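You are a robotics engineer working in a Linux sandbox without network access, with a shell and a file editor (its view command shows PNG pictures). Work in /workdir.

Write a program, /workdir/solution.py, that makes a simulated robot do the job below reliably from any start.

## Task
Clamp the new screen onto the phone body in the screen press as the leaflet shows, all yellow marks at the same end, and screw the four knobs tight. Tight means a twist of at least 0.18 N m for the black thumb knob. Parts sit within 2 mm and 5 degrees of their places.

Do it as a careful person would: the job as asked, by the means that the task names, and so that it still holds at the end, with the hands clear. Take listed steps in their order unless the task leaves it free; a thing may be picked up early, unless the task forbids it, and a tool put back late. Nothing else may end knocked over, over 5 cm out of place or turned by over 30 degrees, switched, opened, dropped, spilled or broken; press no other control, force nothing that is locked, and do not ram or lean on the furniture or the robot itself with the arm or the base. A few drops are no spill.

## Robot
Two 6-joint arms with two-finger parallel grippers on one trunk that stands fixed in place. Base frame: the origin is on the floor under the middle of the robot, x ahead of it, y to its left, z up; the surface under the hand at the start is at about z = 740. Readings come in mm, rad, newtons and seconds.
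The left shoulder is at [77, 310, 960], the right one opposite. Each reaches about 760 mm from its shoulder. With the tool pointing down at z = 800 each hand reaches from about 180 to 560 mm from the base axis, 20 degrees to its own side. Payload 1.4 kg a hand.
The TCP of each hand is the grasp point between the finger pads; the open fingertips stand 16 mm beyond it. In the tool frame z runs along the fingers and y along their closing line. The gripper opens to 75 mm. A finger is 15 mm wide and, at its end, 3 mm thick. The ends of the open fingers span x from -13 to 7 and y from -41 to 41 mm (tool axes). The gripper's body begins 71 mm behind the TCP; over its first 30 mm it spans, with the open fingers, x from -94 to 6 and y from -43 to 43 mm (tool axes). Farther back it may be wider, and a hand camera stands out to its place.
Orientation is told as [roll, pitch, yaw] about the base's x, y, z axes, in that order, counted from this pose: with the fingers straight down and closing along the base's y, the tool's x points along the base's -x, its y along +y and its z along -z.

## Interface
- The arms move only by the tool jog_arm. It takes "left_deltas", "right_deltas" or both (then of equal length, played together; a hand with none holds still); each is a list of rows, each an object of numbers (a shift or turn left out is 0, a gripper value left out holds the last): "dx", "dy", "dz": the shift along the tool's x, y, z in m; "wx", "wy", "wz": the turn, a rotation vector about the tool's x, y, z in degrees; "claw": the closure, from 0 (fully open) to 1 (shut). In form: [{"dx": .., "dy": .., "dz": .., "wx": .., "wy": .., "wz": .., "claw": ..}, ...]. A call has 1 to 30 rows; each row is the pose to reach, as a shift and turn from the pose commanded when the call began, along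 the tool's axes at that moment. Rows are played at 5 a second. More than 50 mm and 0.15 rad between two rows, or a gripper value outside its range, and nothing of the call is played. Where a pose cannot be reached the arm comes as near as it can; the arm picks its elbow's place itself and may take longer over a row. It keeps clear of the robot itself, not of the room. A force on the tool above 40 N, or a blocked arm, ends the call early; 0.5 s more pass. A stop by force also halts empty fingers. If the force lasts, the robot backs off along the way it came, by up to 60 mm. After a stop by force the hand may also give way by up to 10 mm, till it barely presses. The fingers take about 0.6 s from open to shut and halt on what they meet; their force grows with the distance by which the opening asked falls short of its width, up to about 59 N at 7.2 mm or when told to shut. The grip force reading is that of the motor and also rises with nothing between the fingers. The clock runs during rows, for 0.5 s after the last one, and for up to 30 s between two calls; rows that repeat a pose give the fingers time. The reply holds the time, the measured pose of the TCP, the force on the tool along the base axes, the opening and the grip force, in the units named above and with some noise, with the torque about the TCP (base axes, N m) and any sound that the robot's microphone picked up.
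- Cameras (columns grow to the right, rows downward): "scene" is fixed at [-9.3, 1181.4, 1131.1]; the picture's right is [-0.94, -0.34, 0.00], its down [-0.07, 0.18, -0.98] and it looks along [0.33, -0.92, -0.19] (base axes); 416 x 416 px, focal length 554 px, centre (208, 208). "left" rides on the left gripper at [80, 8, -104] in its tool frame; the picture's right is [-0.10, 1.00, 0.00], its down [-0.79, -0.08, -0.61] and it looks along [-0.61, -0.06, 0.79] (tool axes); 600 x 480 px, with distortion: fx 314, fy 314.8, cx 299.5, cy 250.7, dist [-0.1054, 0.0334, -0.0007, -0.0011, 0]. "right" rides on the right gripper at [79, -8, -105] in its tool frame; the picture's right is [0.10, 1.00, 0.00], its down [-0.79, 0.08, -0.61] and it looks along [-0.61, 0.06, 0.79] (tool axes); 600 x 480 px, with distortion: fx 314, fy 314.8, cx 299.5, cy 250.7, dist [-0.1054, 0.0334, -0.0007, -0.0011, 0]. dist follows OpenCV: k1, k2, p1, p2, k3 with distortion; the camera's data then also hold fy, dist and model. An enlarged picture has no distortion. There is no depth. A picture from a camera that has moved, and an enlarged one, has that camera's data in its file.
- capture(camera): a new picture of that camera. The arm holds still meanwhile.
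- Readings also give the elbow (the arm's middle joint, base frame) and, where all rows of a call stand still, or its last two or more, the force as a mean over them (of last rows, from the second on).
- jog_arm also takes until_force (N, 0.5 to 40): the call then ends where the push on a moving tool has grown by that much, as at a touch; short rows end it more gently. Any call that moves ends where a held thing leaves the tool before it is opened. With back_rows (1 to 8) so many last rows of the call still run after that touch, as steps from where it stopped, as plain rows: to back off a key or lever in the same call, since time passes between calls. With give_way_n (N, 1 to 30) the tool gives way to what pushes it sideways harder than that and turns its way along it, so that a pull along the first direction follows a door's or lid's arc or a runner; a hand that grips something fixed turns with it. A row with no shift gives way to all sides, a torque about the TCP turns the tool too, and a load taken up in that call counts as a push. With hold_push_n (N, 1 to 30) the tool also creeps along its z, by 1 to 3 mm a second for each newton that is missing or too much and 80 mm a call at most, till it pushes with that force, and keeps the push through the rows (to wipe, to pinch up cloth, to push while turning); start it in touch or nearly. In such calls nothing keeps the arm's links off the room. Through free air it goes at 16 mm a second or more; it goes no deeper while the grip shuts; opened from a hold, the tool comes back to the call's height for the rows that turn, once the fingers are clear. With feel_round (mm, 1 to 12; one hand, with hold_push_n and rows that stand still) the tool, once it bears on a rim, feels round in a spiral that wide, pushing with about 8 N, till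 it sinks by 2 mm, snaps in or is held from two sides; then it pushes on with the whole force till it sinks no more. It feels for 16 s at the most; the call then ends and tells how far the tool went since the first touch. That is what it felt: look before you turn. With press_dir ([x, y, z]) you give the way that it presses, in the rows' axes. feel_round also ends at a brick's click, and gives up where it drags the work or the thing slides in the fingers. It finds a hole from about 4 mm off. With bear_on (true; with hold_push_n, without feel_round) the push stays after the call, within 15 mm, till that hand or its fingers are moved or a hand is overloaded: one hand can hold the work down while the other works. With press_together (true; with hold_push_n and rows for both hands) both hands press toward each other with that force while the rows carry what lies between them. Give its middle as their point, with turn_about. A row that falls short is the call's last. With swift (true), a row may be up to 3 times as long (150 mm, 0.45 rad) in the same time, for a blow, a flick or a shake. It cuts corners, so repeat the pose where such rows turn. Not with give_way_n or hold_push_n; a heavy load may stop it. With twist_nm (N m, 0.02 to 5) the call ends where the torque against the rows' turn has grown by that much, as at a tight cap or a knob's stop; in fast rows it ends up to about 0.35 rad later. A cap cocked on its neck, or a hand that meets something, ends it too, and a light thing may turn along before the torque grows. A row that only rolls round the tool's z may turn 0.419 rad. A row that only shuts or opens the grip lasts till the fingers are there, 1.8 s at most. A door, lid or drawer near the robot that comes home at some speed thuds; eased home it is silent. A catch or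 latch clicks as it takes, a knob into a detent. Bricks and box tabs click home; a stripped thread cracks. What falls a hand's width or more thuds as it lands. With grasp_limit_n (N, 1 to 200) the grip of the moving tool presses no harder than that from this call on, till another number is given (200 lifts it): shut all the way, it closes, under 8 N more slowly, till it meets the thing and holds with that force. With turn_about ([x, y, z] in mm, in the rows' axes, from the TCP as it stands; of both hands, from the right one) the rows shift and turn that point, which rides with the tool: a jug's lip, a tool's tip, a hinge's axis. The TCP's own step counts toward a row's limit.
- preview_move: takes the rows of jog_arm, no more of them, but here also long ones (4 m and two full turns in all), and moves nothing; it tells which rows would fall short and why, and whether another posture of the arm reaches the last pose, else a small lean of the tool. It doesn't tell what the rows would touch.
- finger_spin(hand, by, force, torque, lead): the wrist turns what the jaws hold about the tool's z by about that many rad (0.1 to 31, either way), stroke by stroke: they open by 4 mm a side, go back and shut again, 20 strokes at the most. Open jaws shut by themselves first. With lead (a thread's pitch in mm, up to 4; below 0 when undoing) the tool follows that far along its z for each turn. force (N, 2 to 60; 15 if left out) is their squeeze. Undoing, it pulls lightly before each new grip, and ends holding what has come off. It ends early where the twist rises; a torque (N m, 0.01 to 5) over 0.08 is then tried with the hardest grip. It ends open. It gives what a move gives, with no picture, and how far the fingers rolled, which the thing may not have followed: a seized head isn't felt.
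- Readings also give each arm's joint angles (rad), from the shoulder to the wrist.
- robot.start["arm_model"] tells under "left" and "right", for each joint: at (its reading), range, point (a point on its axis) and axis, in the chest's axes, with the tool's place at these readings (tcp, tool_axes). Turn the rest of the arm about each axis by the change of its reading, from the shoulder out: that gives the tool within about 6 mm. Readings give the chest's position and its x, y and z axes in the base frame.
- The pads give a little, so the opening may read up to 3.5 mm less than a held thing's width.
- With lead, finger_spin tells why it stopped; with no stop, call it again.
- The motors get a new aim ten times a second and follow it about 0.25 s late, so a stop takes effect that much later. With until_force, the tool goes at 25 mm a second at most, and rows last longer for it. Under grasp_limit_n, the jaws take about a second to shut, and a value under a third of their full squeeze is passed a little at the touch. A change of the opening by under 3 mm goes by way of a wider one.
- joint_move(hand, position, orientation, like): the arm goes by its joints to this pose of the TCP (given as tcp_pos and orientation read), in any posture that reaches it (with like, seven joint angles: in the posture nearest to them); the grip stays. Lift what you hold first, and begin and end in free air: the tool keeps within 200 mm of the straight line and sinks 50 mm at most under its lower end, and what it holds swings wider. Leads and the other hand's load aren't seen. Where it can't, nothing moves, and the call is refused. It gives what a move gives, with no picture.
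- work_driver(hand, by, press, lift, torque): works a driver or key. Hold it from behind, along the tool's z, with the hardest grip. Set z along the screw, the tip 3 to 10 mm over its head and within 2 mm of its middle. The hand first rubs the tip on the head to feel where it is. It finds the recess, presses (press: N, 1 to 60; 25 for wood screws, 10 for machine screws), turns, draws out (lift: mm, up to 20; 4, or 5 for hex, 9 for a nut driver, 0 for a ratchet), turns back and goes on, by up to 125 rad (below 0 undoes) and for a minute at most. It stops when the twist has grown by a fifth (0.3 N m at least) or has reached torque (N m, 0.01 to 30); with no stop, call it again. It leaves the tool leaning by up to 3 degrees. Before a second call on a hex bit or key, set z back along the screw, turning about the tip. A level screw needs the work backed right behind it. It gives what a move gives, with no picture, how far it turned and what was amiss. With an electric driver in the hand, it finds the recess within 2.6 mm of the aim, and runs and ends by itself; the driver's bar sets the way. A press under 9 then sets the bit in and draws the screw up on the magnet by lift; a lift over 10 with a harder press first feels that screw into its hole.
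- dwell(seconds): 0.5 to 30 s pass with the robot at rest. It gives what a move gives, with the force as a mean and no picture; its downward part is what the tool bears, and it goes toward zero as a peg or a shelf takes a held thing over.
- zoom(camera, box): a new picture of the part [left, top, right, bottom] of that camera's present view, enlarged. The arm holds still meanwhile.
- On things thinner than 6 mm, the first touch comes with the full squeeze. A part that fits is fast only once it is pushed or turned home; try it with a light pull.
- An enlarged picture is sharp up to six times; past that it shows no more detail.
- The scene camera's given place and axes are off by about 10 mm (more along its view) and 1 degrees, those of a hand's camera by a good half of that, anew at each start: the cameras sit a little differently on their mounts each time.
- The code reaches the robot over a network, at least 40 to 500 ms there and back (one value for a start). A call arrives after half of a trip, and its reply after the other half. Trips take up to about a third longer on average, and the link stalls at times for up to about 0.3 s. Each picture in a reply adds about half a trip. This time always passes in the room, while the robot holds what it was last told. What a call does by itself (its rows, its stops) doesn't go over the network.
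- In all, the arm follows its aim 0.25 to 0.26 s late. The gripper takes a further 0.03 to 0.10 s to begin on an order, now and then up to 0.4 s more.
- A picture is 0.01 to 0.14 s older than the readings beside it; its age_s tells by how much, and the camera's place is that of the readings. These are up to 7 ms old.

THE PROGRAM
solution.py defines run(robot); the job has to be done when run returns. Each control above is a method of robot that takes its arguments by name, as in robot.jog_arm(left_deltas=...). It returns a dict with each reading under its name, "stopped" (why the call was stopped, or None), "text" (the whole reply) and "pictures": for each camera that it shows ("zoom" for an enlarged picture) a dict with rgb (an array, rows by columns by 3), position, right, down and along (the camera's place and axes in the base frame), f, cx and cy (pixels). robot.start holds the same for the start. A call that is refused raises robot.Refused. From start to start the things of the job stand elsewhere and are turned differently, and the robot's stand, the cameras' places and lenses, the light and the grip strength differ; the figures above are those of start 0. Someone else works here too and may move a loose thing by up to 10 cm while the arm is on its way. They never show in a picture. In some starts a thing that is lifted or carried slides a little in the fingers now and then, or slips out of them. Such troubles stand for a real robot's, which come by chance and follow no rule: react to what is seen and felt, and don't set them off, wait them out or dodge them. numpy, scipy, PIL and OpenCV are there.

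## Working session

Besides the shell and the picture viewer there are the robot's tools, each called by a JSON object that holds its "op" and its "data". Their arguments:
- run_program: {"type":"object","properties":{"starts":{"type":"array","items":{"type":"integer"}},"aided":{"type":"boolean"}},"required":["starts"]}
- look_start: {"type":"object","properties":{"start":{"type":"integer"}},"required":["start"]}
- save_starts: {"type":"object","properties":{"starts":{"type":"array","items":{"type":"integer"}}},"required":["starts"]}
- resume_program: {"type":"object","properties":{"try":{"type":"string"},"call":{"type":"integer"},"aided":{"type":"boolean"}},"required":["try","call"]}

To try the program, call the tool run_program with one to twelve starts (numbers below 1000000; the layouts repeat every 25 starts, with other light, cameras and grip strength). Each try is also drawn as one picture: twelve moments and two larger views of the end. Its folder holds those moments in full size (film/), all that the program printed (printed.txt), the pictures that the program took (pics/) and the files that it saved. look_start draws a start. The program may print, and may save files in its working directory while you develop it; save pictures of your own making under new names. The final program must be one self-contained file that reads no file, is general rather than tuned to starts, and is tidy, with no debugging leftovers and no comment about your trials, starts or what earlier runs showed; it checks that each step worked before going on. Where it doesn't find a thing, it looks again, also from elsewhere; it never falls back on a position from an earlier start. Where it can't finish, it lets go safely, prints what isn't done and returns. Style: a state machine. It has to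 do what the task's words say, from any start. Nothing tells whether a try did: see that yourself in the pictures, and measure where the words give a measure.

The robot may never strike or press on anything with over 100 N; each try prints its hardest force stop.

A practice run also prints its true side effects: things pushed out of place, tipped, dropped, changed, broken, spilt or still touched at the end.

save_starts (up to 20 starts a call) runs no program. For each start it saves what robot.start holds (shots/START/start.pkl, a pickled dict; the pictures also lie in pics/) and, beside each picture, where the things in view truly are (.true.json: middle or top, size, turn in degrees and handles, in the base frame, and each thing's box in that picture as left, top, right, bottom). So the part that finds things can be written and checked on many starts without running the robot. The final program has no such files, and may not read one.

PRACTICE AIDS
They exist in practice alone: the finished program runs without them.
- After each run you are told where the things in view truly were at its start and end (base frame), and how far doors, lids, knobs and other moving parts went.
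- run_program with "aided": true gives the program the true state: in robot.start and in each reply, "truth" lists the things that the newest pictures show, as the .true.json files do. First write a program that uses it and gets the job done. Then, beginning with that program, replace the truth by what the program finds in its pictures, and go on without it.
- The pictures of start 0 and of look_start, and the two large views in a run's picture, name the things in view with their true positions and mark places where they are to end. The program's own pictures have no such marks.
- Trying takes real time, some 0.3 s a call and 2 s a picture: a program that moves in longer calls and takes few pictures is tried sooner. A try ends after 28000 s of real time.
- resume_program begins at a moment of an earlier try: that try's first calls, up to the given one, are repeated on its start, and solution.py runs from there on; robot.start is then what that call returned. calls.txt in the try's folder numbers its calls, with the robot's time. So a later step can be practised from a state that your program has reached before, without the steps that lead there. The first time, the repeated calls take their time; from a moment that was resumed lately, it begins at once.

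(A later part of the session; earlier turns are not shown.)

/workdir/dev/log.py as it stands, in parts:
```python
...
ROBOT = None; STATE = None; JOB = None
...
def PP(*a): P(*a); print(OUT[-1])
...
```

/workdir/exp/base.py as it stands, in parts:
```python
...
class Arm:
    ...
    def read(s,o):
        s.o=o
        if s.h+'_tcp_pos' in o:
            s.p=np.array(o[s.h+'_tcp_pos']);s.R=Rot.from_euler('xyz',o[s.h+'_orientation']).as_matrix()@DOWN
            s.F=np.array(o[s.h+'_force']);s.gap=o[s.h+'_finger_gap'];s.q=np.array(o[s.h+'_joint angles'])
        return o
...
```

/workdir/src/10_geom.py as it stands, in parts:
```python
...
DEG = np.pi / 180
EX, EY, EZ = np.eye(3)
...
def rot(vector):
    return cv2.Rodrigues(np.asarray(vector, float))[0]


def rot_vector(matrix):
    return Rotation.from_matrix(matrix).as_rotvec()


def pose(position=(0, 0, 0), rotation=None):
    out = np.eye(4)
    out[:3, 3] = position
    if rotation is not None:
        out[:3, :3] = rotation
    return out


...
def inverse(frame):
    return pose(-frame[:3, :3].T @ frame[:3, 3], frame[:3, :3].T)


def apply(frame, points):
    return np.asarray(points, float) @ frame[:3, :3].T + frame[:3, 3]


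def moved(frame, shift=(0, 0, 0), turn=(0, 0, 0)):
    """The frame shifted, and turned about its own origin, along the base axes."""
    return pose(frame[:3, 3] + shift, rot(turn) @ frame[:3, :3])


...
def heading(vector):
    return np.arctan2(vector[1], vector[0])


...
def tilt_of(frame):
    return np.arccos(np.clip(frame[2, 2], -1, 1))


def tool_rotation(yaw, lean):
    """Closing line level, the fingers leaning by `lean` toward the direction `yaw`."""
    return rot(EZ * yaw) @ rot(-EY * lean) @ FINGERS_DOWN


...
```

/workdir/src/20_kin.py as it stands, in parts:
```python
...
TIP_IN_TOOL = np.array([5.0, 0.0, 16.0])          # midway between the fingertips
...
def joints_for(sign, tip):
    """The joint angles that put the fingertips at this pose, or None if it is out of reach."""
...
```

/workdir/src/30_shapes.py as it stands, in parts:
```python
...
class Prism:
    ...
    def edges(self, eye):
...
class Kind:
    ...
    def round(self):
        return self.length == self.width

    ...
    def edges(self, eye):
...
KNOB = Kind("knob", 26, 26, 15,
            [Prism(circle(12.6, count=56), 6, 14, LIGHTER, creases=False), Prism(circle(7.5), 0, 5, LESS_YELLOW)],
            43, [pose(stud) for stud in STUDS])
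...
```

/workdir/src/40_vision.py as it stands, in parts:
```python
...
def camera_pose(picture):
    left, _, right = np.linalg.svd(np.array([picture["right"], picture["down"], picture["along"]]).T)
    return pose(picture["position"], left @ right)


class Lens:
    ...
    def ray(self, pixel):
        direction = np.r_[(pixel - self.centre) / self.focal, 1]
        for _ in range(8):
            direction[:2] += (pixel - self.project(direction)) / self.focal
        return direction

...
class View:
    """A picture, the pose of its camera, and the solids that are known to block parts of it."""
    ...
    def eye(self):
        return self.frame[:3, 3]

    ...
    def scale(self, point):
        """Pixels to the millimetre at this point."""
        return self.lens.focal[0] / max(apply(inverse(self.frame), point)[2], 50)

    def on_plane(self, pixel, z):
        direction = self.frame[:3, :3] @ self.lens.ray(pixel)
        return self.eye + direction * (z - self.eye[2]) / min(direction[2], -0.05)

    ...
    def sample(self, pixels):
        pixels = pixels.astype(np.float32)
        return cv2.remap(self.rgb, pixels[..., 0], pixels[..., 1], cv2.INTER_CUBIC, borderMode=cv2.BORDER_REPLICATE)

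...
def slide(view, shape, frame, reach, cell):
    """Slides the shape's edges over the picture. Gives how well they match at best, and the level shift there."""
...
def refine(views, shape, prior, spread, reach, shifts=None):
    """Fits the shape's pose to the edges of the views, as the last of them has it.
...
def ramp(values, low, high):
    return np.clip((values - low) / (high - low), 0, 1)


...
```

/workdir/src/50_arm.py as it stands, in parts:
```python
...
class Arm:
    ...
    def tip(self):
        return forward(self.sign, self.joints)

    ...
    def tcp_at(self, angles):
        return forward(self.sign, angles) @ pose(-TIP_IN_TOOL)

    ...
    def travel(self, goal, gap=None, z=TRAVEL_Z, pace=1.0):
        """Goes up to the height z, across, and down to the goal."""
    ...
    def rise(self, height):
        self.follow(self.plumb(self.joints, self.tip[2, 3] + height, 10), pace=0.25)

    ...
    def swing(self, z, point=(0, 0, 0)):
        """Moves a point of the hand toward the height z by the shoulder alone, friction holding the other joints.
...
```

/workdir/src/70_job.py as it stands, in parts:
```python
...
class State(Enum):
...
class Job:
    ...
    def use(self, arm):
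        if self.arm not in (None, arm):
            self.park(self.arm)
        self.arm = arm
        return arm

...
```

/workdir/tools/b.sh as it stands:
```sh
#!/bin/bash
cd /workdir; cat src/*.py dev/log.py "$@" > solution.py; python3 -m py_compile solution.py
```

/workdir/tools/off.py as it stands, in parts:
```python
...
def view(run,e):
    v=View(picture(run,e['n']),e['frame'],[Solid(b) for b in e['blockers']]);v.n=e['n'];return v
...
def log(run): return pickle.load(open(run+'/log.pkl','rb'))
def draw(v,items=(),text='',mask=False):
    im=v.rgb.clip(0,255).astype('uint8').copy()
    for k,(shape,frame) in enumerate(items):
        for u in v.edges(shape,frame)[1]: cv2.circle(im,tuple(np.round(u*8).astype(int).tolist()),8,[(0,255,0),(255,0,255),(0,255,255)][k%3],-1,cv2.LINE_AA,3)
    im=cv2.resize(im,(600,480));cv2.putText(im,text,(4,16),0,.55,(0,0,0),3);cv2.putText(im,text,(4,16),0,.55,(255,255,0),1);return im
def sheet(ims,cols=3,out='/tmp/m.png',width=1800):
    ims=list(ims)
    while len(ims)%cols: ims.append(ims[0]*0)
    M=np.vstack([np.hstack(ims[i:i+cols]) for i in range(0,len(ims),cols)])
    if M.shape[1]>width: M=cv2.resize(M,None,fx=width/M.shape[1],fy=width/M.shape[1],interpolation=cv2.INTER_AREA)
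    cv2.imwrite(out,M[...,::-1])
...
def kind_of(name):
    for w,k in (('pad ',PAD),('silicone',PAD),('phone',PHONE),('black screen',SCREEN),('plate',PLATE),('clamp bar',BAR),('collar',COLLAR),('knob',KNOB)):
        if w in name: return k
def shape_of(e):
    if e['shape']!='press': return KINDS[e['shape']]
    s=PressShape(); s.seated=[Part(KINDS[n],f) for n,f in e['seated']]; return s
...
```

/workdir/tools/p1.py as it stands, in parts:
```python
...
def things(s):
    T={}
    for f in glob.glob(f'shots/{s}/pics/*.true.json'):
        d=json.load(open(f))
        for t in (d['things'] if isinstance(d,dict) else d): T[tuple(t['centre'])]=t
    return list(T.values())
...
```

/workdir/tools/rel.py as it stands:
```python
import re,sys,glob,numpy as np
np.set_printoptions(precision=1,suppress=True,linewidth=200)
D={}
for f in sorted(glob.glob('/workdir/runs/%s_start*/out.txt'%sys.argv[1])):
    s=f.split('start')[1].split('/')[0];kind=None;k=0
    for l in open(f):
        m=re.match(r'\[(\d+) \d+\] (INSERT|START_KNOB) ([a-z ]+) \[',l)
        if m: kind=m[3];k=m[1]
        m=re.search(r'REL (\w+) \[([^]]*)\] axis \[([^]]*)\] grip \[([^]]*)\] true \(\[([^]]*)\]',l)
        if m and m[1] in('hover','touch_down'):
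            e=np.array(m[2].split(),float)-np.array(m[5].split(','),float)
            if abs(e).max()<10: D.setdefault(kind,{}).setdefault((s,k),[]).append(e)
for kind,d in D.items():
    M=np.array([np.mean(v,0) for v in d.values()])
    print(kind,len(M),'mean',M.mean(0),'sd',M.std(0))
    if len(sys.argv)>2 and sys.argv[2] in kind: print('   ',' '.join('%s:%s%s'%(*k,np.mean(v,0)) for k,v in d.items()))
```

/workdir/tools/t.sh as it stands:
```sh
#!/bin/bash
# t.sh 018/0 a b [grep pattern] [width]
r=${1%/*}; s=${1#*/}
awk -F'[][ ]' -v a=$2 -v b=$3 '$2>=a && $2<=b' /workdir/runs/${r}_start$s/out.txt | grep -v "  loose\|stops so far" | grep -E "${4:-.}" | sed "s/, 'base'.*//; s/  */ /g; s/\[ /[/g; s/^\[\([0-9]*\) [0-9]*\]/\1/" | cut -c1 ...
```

View /tmp/m.png

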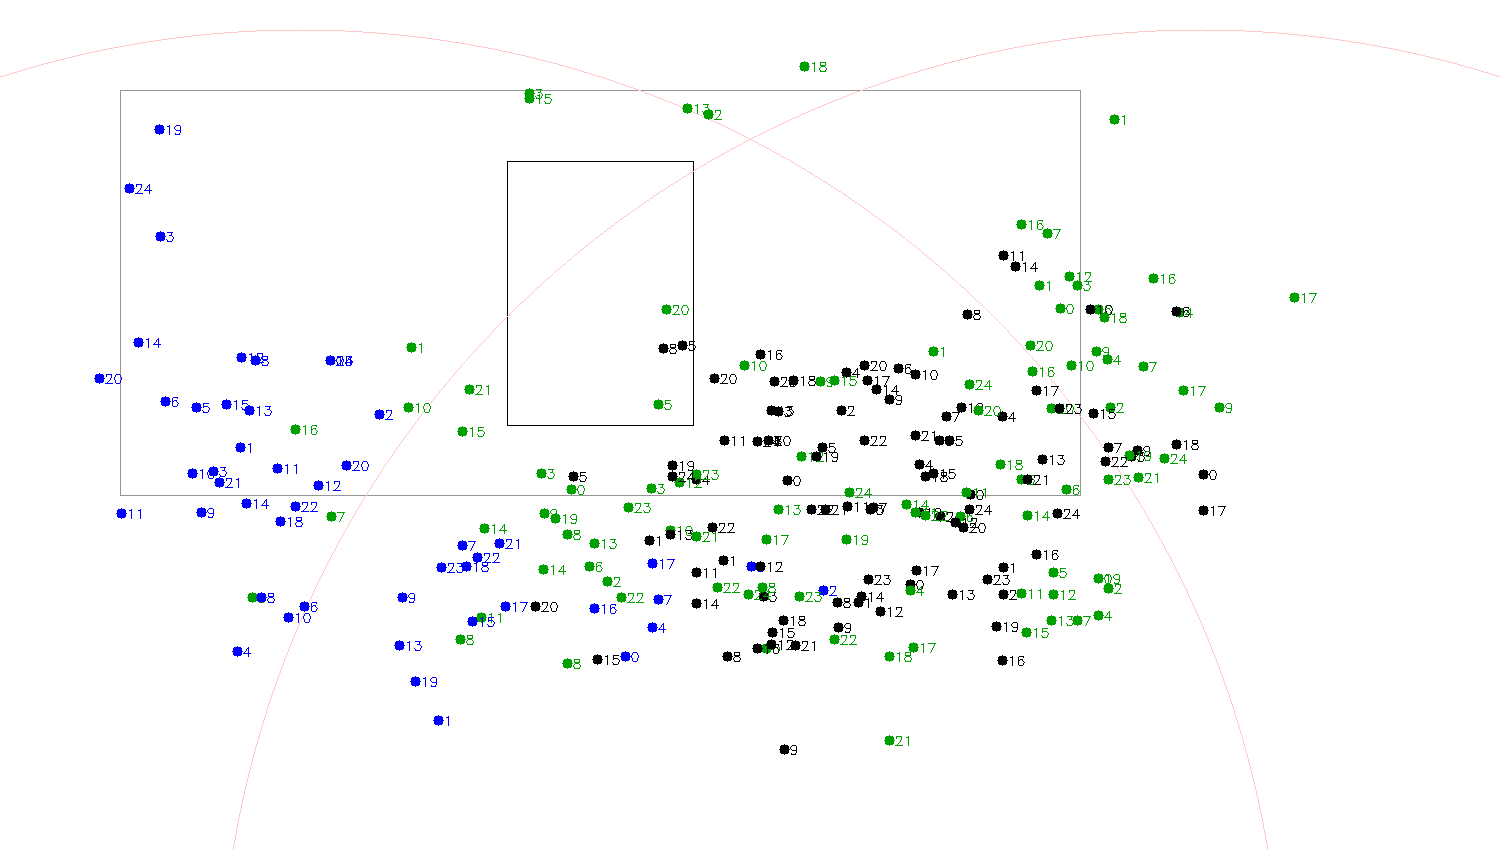

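```bash
cd /workdir
cat > exp/g1.py <<'E'
def hook(job, state):
    if state is not State.SURVEY: return state
    arm = job.use(job.left)
    def ok(tip):
        step = inverse(arm.tcp_at(arm.command)) @ tip @ pose(-TIP_IN_TOOL)
        up = inverse(arm.tcp_at(arm.command)) @ moved(tip, (80, 0, 0)) @ pose(-TIP_IN_TOOL)
        rows = [dict(zip(("dx", "dy", "dz", "wx", "wy", "wz"), np.r_[s[:3, 3] / 1000, rot_vector(s[:3, :3]) / DEG].tolist())) for s in (up, step)]
        t = ROBOT.preview_move(left_deltas=rows)['text']
        return 'body' not in t
    res = []
    for y, yaw, lean, z in [(0, -40, 30, 742), (0, 0, 30, 742), (0, 0, 30, 790), (0, -40, 30, 790), (0, -40, 10, 742), (150, -20, 30, 742), (150, -20, 0, 742), (150, -20, 30, 790), (150, -20, 30, 830), (150, -20, 30, 870), (300, 0, 20, 742), (300, 0, 20, 850), (-100, -50, 30, 742), (150, 30, 20, 742)]:
        lo, hi = 120, 240
        for _ in range(6):
            m = (lo + hi) / 2; R = tool_rotation(yaw * DEG, lean * DEG); c = R @ [75, 8, -120]
            if ok(pose((m - c[0], y - c[1], z), R)): hi = m
            else: lo = m
        res.append('%d,%d,%d,cz%d:%d' % (y, yaw, lean, z + c[2], hi))
    PP(' '.join(res))
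    for lean, roll in ((20, 0), (48, 0), (55, 0), (65, 0), (80, 0), (70, 30), (70, -30), (20, 0)):
        R = tool_rotation(25 * DEG, lean * DEG) @ rot(EZ * roll * DEG); c = np.array([75, 8, -120.]) * (lean > 30)
        j = joints_for(1, pose(np.array([370, 470, 790]) - R @ c, R))
        if j is None: continue
        arm.travel(j, 20)
        arm.swing(740 + (8 if lean > 30 else -10), c)
        PP(lean, roll, 'down', (-100 * arm.tip[2, :3]).round(), 'tip %.1f nominal cam %.1f true cam %.1f' % (arm.tip[2, 3], apply(arm.tip, [75, 8, -120])[2], (arm.tip @ arm.mount)[2, 3]), arm.force[2])
        arm.rise(30)
    PP(arm.mount[:3, 3], arm.read_mount[:3, 3])
    return State.END
E
tools/b.sh exp/g1.py; python3 - <<'E'
import sys;exec(open('/workdir/tools/p1.py').read())
print([t for t in things(0)+things(18) if not kind_of(t['name']) and 'base' not in t['name']])
for s in (0,18,20):
    p=pickle.load(open(f'shots/{s}/start.pkl','rb'))['pictures']['scene'];v=View(p,camera_pose(p))
    if s==0:
        a,b=[v.on_plane(np.array(u)/2.2,740) for u in((75,645),(288,540))];print(a,b)
        d=v.frame[:3,:3]@v.lens.ray(np.array([180,332])/2.2);print(v.eye+d*(b[1]-v.eye[1])/d[1])
E
```

```text
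[{'name': 'beige work board', 'centre': [538.0, 100.0, 747.0], 'size': [640.0, 270.0, 15.0], 'yaw': -90.0, 'tilt': 0, 'foot_top_z': [740.0, 755.0], 'box': [-17, 232, 303, 367]}, {'name': 'beige work board', 'centre': [538.0, 100.0, 747.0], 'size': [640.0, 270.0, 15.0], 'yaw': -90.0, 'tilt': 0, 'foot_top_z': [740.0, 755.0], 'box': [83, 194, 582, 352]}]
[689.79 290.62 740.  ] [ 678.44 -110.4   740.  ]
[ 819.21 -110.4   990.98]
```

{"op": "run_program", "data": {"starts": [0], "aided": true}}

```text
start 0: the program ran to its end; ended at 193 s after 158 calls; force stops 0; side effects: none; picture: runs/019_start0/film.png
truly, at the start (base frame, mm): red silicone pad middle [600.0, 230.0, 757.0], turned -90.0 degrees; purple phone body middle [600.0, 328.0, 758.0], turned -90.0 degrees; new black screen middle [600.0, -30.0, 756.0], turned -90.0 degrees; padded press plate middle [600.0, -128.0, 760.0], turned -90.0 degrees; blue clamp bar middle [493.0, 280.0, 753.0], turned -90.0 degrees; blue clamp bar middle [296.0, 83.0, 745.0], turned -54.0 degrees; white nylon collar middle [301.0, -11.0, 744.0], turned -95.0 degrees; white nylon collar middle [407.0, 119.0, 752.0], turned -56.0 degrees; white nylon collar middle [348.0, -232.0, 744.0], turned -14.0 degrees; white nylon collar middle [528.0, -207.0, 752.0], turned 16.0 degrees; black thumb knob middle [413.0, -25.0, 755.0], turned -57.0 degrees; black thumb knob middle [344.0, -107.0, 747.0], turned 2.0 degrees; black thumb knob middle [404.0, -147.0, 755.0], turned -119.0 degrees; black thumb knob middle [417.0, -302.0, 747.0], turned -112.0 degrees; screen press base middle [538.0, 100.0, 779.0], turned -90.0 degrees; beige work board middle [538.0, 100.0, 747.0], turned -90.0 degrees
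truly, at the end (base frame, mm): red silicone pad middle [600.0, 230.0, 757.0], turned -90.0 degrees; purple phone body middle [600.0, 328.0, 758.0], turned -90.0 degrees; new black screen middle [600.0, -30.0, 756.0], turned -90.0 degrees; padded press plate middle [600.0, -128.0, 760.0], turned -90.0 degrees; blue clamp bar middle [493.0, 280.0, 753.0], turned -90.0 degrees; blue clamp bar middle [296.0, 83.0, 745.0], turned -54.0 degrees; white nylon collar middle [301.0, -11.0, 744.0], turned -95.0 degrees; white nylon collar middle [407.0, 119.0, 752.0], turned -56.0 degrees; white nylon collar middle [348.0, -232.0, 744.0], turned -14.0 degrees; white nylon collar middle [528.0, -207.0, 752.0], turned 16.0 degrees; black thumb knob middle [413.0, -25.0, 755.0], turned -57.0 degrees; black thumb knob middle [344.0, -107.0, 747.0], turned 2.0 degrees; black thumb knob middle [404.0, -147.0, 755.0], turned -119.0 degrees; black thumb knob middle [417.0, -302.0, 747.0], turned -112.0 degrees; screen press base middle [538.0, 100.0, 779.0], turned -90.0 degrees; beige work board middle [538.0, 100.0, 747.0], turned -90.0 degrees
[134 97] 0,-40,30,cz808:189 0,0,30,cz808:191 0,0,30,cz856:183 0,-40,30,cz856:181 0,-40,10,cz847:181 150,-20,30,cz808:191 150,-20,0,cz862:121 150,-20,30,cz856:185 150,-20,30,cz896:121 150,-20,30,cz936:121 300,0,20,cz829:189 300,0,20,cz937:151 -100,-50,30,cz808:187 150,30,20,cz829:189
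[136 123] 20 0 down [18.  1. 98.] tip 738.0 nominal cam 842.7 true cam 854.1 11.1
[139 132] 48 0 down [70.  0. 72.] tip 736.7 nominal cam 770.3 true cam 781.0 21.8
[142 142] 55 0 down [76.  1. 65.] tip 738.6 nominal cam 760.2 true cam 770.5 15.6
[145 150] 65 0 down [84.  1. 55.] tip 745.1 nominal cam 747.6 true cam 757.0 5.9
[148 160] 80 0 down [96.  1. 29.] tip 792.1 nominal cam 754.6 true cam 761.7 14.2
[151 168] 70 30 down [ 76. -47.  46.] tip 747.9 nominal cam 750.0 true cam 758.5 6.8
[154 179] 70 -30 down [76. 47. 45.] tip 756.8 nominal cam 750.6 true cam 758.3 6.8
[157 190] 20 0 down [17.  0. 99.] tip 738.2 nominal cam 843.6 true cam 855.0 9.6
[158 193] [  70.8    8.8 -130.8] [  75.6    7.2 -120.7]
calls 158 sim 193 wall 216 cpu 23
```

```bash
cd /workdir && for k in "red pad" "phone body" screen "press plate" "clamp bar" collar knob; do for t in measure track_part sight_grip sight_seated; do echo -n "$k $t: "; cat runs/018_start*/out.txt | grep "fit $t $k" | sed "s/.*$k //" | cut -d' ' -f1 | sort -n | head -12 | tr '\n' ' '; echo; done; done; echo -n "press: "; cat runs/018_start*/out.txt | grep "fit sight_press" | sed "s/.*press //" | cut -d' ' -f1,2 | sort -n | head -12 | tr '\n' ','; echo;  grep -B3 "STOP.*left the tool" runs/018_start*/out.txt | grep STOP | cut -c10-60 | awk -F/ '{c[$1]++; if(c[$1]<3) print}'; tools/t.sh 018/14 695 720 "fit|MEAS|grasp"
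```

```text
red pad measure: 0.75 0.75 0.75 0.76 0.77 0.78 0.80 0.80 0.81 0.81 0.84 
red pad track_part: 0.65 0.67 0.82 0.82 0.82 0.82 0.82 0.82 0.82 0.83 0.83 0.83 
red pad sight_grip: 0.35 0.54 0.54 0.57 0.60 0.61 0.62 0.62 0.63 0.68 0.68 0.69 
red pad sight_seated: 0.64 0.66 0.70 0.72 0.72 0.73 0.76 0.77 0.78 0.78 0.78 
phone body measure: 0.87 0.87 0.88 0.88 0.89 0.90 0.91 0.91 0.92 0.92 0.92 0.92 
phone body track_part: 0.55 0.75 0.76 0.77 0.77 0.77 0.81 0.83 0.83 0.84 0.84 0.84 
phone body sight_grip: 0.44 0.48 0.51 0.53 0.54 0.54 0.57 0.58 0.58 0.58 0.58 0.61 
phone body sight_seated: 0.78 0.80 0.82 0.84 0.86 0.86 0.87 0.90 0.91 0.91 0.92 
screen measure: 0.29 0.80 0.81 0.82 0.84 0.85 0.85 0.85 0.86 0.86 0.86 0.86 
screen track_part: 0.41 0.42 0.43 0.44 0.46 0.46 0.48 0.49 0.61 0.62 0.64 0.64 
screen sight_grip: 0.32 0.33 0.36 0.39 0.39 0.43 0.46 0.47 0.48 0.49 0.49 0.49 
screen sight_seated: 0.46 0.47 0.51 0.52 0.61 0.62 0.63 0.70 0.74 0.75 0.85 0.91 
press plate measure: 0.74 0.77 0.79 0.79 0.81 0.81 0.82 0.82 0.82 0.82 0.83 0.84 
press plate track_part: 0.54 0.54 0.62 0.64 0.68 0.69 0.69 0.74 0.80 0.81 0.81 0.81 
press plate sight_grip: 0.38 0.39 0.52 0.53 0.53 0.53 0.54 0.55 0.55 0.57 0.58 0.59 
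press plate sight_seated: 0.74 0.76 0.77 0.77 0.79 0.86 0.94 
clamp bar measure: 0.76 0.87 0.88 0.88 0.90 0.91 0.91 0.92 0.93 0.93 0.95 0.95 
clamp bar track_part: 0.73 0.84 0.84 0.85 0.85 0.86 0.86 0.90 0.90 0.90 0.91 0.91 
clamp bar sight_grip: 0.41 0.43 0.43 0.44 0.45 0.50 0.51 0.53 0.62 0.66 0.66 0.67 
clamp bar sight_seated: 0.47 0.48 0.50 0.50 0.54 0.54 0.55 0.55 0.56 0.59 0.60 0.64 
collar measure: 0.41 0.46 0.49 0.49 0.50 0.50 0.51 0.51 0.52 0.53 0.54 0.54 
collar track_part: 0.88 0.94 0.95 0.95 0.95 0.96 0.96 0.96 0.96 0.98 0.98 0.98 
collar sight_grip: 0.37 0.61 0.85 0.85 0.85 0.85 0.87 0.87 0.88 0.88 0.88 0.88 
collar sight_seated: 0.82 0.84 0.88 0.89 0.89 0.89 0.89 0.89 0.89 0.90 0.92 0.92 
knob measure: 0.63 0.68 0.76 0.77 0.77 0.77 0.78 0.78 0.78 0.79 0.80 0.80 
knob track_part: 0.46 0.52 0.53 0.55 0.55 0.56 0.56 0.58 0.59 0.62 0.73 0.77 
knob sight_grip: 0.38 0.42 0.46 0.47 0.49 0.52 0.52 0.54 0.60 0.60 0.61 0.61 
knob sight_seated: 0.71 0.72 0.75 0.75 0.75 0.76 0.77 0.77 0.77 0.77 0.77 0.77 
press: 0.53 114,0.54 90,0.55 115,0.55 99,0.56 90,0.60 95,0.61 100,0.61 80,0.62 105,0.62 106,0.62 106,0.62 146,
start0/out.txt:[1350 3286]    STOP stopped in row 3
start0/out.txt:[1382 3382]    STOP stopped in row 3
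start10/out.txt:[1138 2667]    STOP stopped in row 
start10/out.txt:[1162 2737]    STOP stopped in row 
start14/out.txt:[1046 2449]    STOP stopped in row 
start14/out.txt:[1054 2470]    STOP stopped in row 
start17/out.txt:[241 523]    STOP stopped in row 9 
start3/out.txt:[1331 3164]    STOP stopped in row 3
start3/out.txt:[1365 3251]    STOP stopped in row 3
start5/out.txt:[1162 2950]    STOP stopped in row 3
start5/out.txt:[1194 3041]    STOP stopped in row 3
695 fit sight_seated knob 0.78 50 at [508.3 100.1 802.5] tilt 0 d [-0.1 -0.1 -0.5 0.2 -0.1 -0. ]
695 MEASURE knob [555. -185.8 750. ]
700 fit measure knob 0.63 93 at [556.6 -179.2 742.3] tilt 35 d [1.5 3.4 1.6 9.1 -6.1 -0.5]
700 grasp right yaw -100 lean 6 gap 40 cost 2.7 seat None
702 fit track_part knob 0.46 36 at [557.1 -179.6 744.5] tilt 33 d [0.6 -0.4 2.2 -1.3 0.2 0.7]
707 MEASURE knob [555.6 -184.8 750.5]
711 fit measure knob 0.68 87 at [559.2 -189.8 737.9] tilt 24 d [1.5 -3.8 -3.8 -1.8 4.6 1.1]
711 grasp right yaw -64 lean 18 gap 52 cost 2.7 seat None
713 fit track_part knob 0.56 36 at [558.3 -193.6 740.1] tilt 24 d [-0.8 -3.8 2.2 -0.1 -0.3 0.7]
716 fit track_part knob 0.62 40 at [558.1 -193.6 740.3] tilt 25 d [-0.2 -0. 0.2 -0.2 -0.7 0.9]
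719 fit sight_grip knob 0.46 27 at [554.2 -189.7 769.6] tilt 25 d [-0.7 3.5 -4.2 -0.1 0. -0.1]
719 fit sight_grip knob 0.42 22 at [556.4 -198.1 783.3] tilt 49 d [0.8 -3.5 7.2 -0.3 -0.5 0.4]
```

```bash
cd /workdir && cat > tools/worst.py <<'E'
# worst.py run shape tag count -> the worst fit per start
exec(open('/workdir/tools/off.py').read())
ims=[]
for spec in sys.argv[2:]:
    name,tag,n=spec.split(',');W=[]
    for r in sorted(glob.glob('runs/%s_start*'%sys.argv[1])):
        B={}
        for e in log(r):
            if e['kind']=='fit' and name in e['shape'] and e['tag']==tag and e['share']>B.get(e['n'],{'share':-1})['share']: B[e['n']]=e
        if B: e=min(B.values(),key=lambda e:e['share']);W.append((e['share'],r,e))
    for s,r,e in sorted(W,key=lambda w:w[0])[:int(n)]:
        ims+=[draw(view(r,v),[(shape_of(e),e['frame'])],'%s %d %s %.2f t%d'%(r[14:],v['n'],tag,s,tilt_of(e['frame'])/DEG)) for v in e['views']]
sheet(ims,4)
E
python3 tools/worst.py 018 knob,measure,3 knob,track_part,2 plate,sight_grip,1 plate,track_part,1 pad,sight_grip,1 bar,sight_grip,1
```

```text
(no output)
```

View /tmp/m.png

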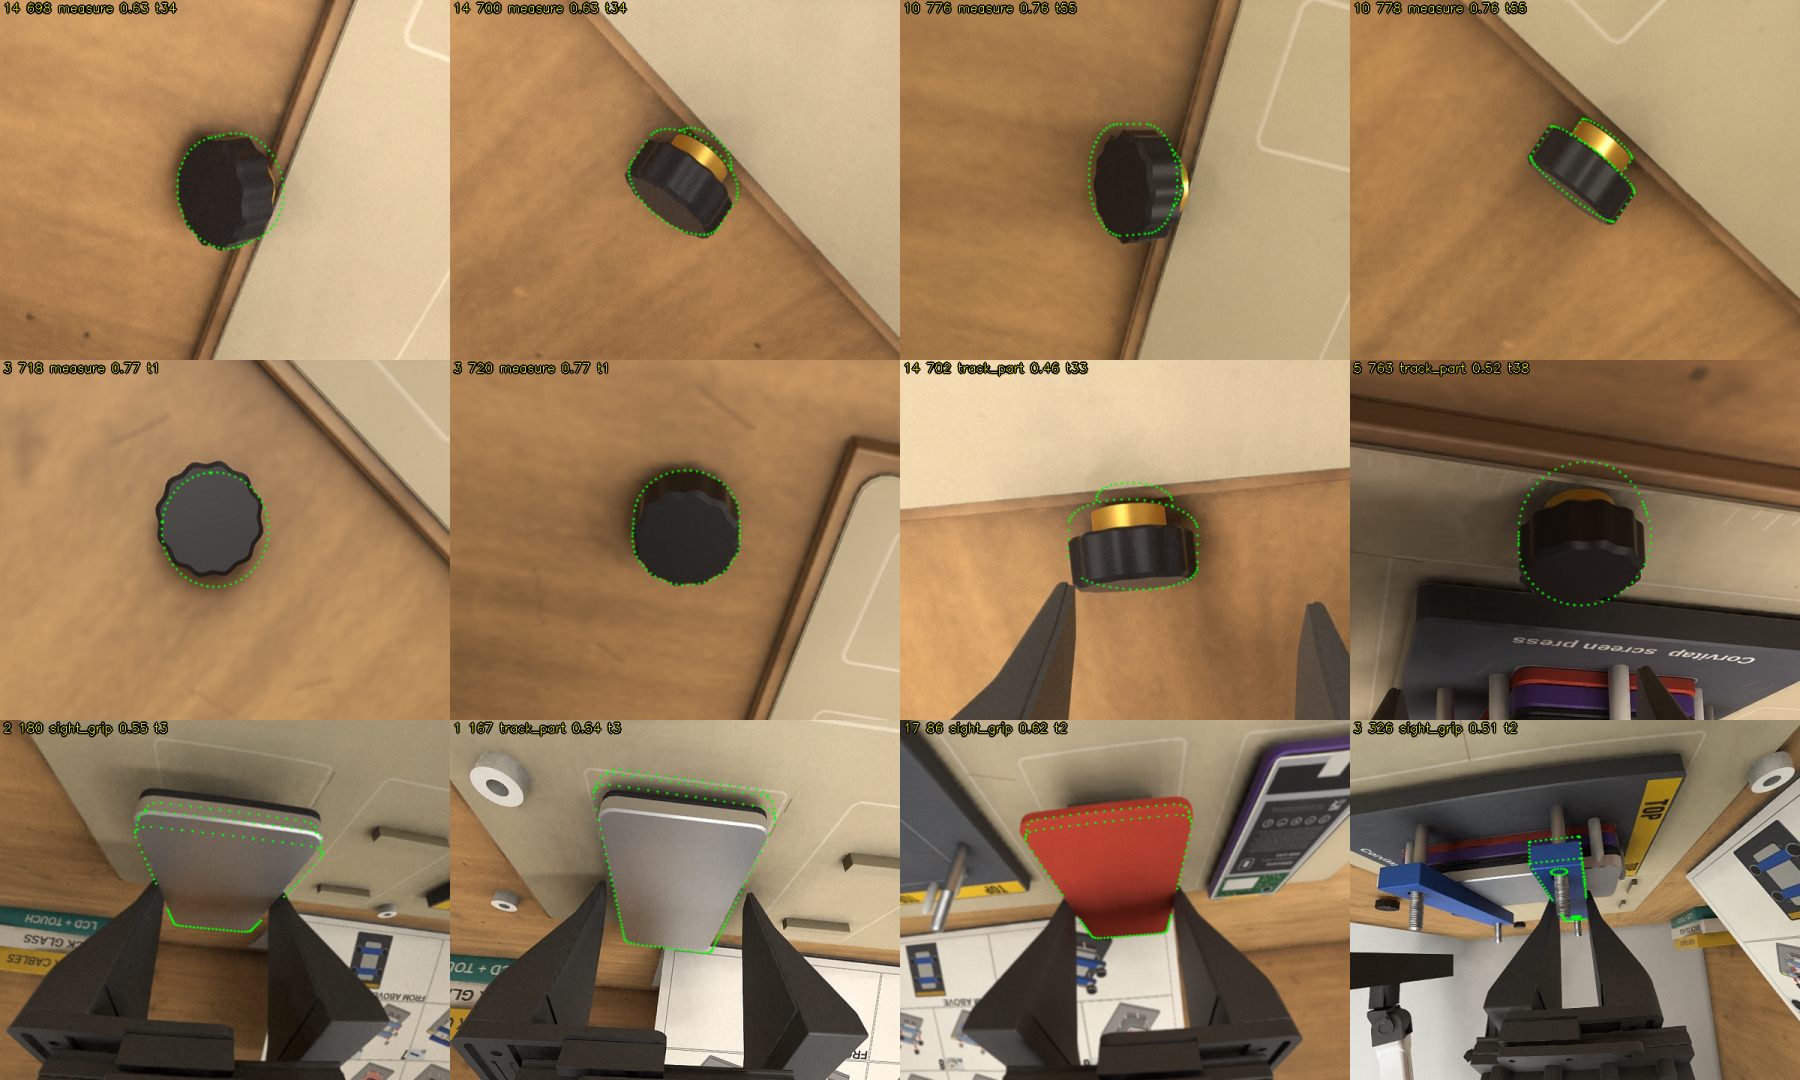

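```bash
cd /workdir && cat > /tmp/k1.py <<'E'
exec(open('/workdir/tools/off.py').read())
np.set_printoptions(precision=0)
def darkness(views,kind,frame,shifts=None):
    out=[]
    for v in views[-1:]:
        pts,px,nm,ch=v.edges(kind,frame); m=ch[:,0]>0; s=1.5*v.scale(frame[:3,3])
        i,o=(v.sample((px[m]+d*nm[m])[None])[0][:,0]+10 for d in(-s,s))
        out.append(np.mean(ramp(o/i,1.2,1.6)))
    return np.mean(out)
for r in sorted(glob.glob('runs/018_start*')):
    for e in log(r):
        if e['kind']=='fit' and e['tag']=='measure' and e['shape']=='knob' and tilt_of(e['frame'])>.15:
            V=[view(r,v) for v in e['views']]
            sl=[(g,[slide(v,KNOB,g,20,.6) for v in V]) for g in e['guesses']]; sl.sort(key=lambda x:-sum(s for s,_ in x[1]))
            F=[(i,sum(s for s,_ in m),refine(V,KNOB,g,e['spread'],1.8,np.array([s for _,s in m]))) for i,(g,m) in enumerate(sl)]
            F.sort(key=lambda x:-x[2].share)
            print(r[14:],e['n'],' | '.join('#%d %.2f sh%.2f d%.2f t%d w%d'%(i,s,f.share,darkness(V,KNOB,f.frame),tilt_of(f.frame)/DEG,heading(f.frame[:3,2])/DEG) for i,s,f in F[:5]))
E
python3 /tmp/k1.py; python3 - <<'E'
import sys;exec(open('/workdir/tools/p1.py').read())
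for s in range(25): print(s,[(t['name'][-4:],*map(int,t['centre']),t['tilt']) for t in things(s) if t['tilt']>3],end='; ')
E
```

```text
0 986 #1 1.55 sh0.80 d0.89 t16 w170 | #18 1.28 sh0.80 d0.94 t4 w-102 | #6 1.47 sh0.80 d0.94 t37 w-140 | #0 1.56 sh0.79 d0.93 t2 w-140 | #9 1.38 sh0.79 d0.94 t4 w-98
10 509 #5 1.60 sh0.84 d1.00 t38 w-159 | #15 1.36 sh0.84 d1.00 t3 w-52 | #3 1.61 sh0.84 d1.00 t34 w134 | #18 1.26 sh0.84 d1.00 t3 w-40 | #0 1.67 sh0.80 d1.00 t1 w22
10 778 #0 1.36 sh0.76 d1.00 t55 w-90 | #6 1.00 sh0.62 d0.32 t27 w-166 | #11 0.97 sh0.61 d0.27 t25 w86 | #4 1.01 sh0.60 d0.30 t27 w127 | #13 0.94 sh0.60 d0.34 t57 w119
14 700 #11 1.15 sh0.92 d0.99 t45 w-90 | #8 1.19 sh0.66 d0.67 t24 w124 | #17 1.07 sh0.65 d0.68 t23 w125 | #6 1.20 sh0.64 d0.62 t58 w141 | #12 1.15 sh0.64 d0.68 t24 w124
14 711 #7 1.16 sh0.93 d0.98 t45 w-90 | #12 1.12 sh0.70 d0.65 t24 w113 | #18 1.03 sh0.69 d0.64 t24 w112 | #3 1.19 sh0.68 d0.64 t24 w116 | #13 1.12 sh0.68 d0.63 t57 w166
3 854 #7 1.43 sh0.78 d0.80 t11 w-172 | #0 1.48 sh0.77 d0.80 t12 w-168 | #2 1.47 sh0.75 d0.81 t10 w-164 | #1 1.48 sh0.73 d0.81 t13 w177 | #3 1.45 sh0.73 d0.78 t36 w-78
3 879 #5 1.43 sh0.77 d0.81 t10 w-177 | #4 1.43 sh0.74 d0.79 t6 w163 | #0 1.46 sh0.73 d0.81 t8 w172 | #3 1.44 sh0.73 d0.79 t8 w167 | #2 1.44 sh0.72 d0.81 t11 w177
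5 761 #16 1.39 sh0.82 d1.00 t3 w34 | #15 1.39 sh0.81 d1.00 t4 w-98 | #11 1.48 sh0.80 d0.99 t36 w138 | #14 1.43 sh0.79 d1.00 t37 w107 | #3 1.61 sh0.78 d1.00 t38 w-162
0 []; 1 []; 2 [('knob', 389, -127, 752, 83)]; 3 [('knob', 394, -80, 749, 11)]; 4 []; 5 [('llar', 414, -181, 747, 90)]; 6 []; 7 [(' bar', 370, 192, 750, 5), ('knob', 395, -82, 751, 50)]; 8 []; 9 [(' bar', 392, 366, 750, 15), ('llar', 499, -231, 747, 90)]; 10 [('knob', 392, -113, 749, 11), ('knob', 527, -227, 752, 62)]; 11 [(' bar', 391, 419, 750, 14), ('llar', 392, -110, 747, 90), ('knob', 396, -65, 751, 54)]; 12 [('knob', 385, -137, 752, 83)]; 13 [('llar', 394, -19, 747, 90)]; 14 [(' bar', 398, 336, 751, 21), ('llar', 397, -104, 748, 40), ('knob', 556, -177, 751, 55)]; 15 [('knob', 458, -229, 749, 11)]; 16 []; 17 [(' bar', 358, 65, 750, 4)]; 18 [(' bar', 386, 313, 751, 6), (' bar', 356, 189, 749, 4)]; 19 [('llar', 388, 130, 744, 180)]; 20 [(' bar', 423, 269, 749, 8)]; 21 [(' bar', 371, 167, 750, 6), ('knob', 394, -50, 749, 11)]; 22 [(' bar', 362, 182, 750, 5), (' bar', 396, 303, 752, 11), ('knob', 394, -41, 749, 11)]; 23 [(' bar', 355, 206, 749, 4)]; 24 [('knob', 394, -146, 749, 11), ('knob', 391, -205, 752, 83)]; 
```

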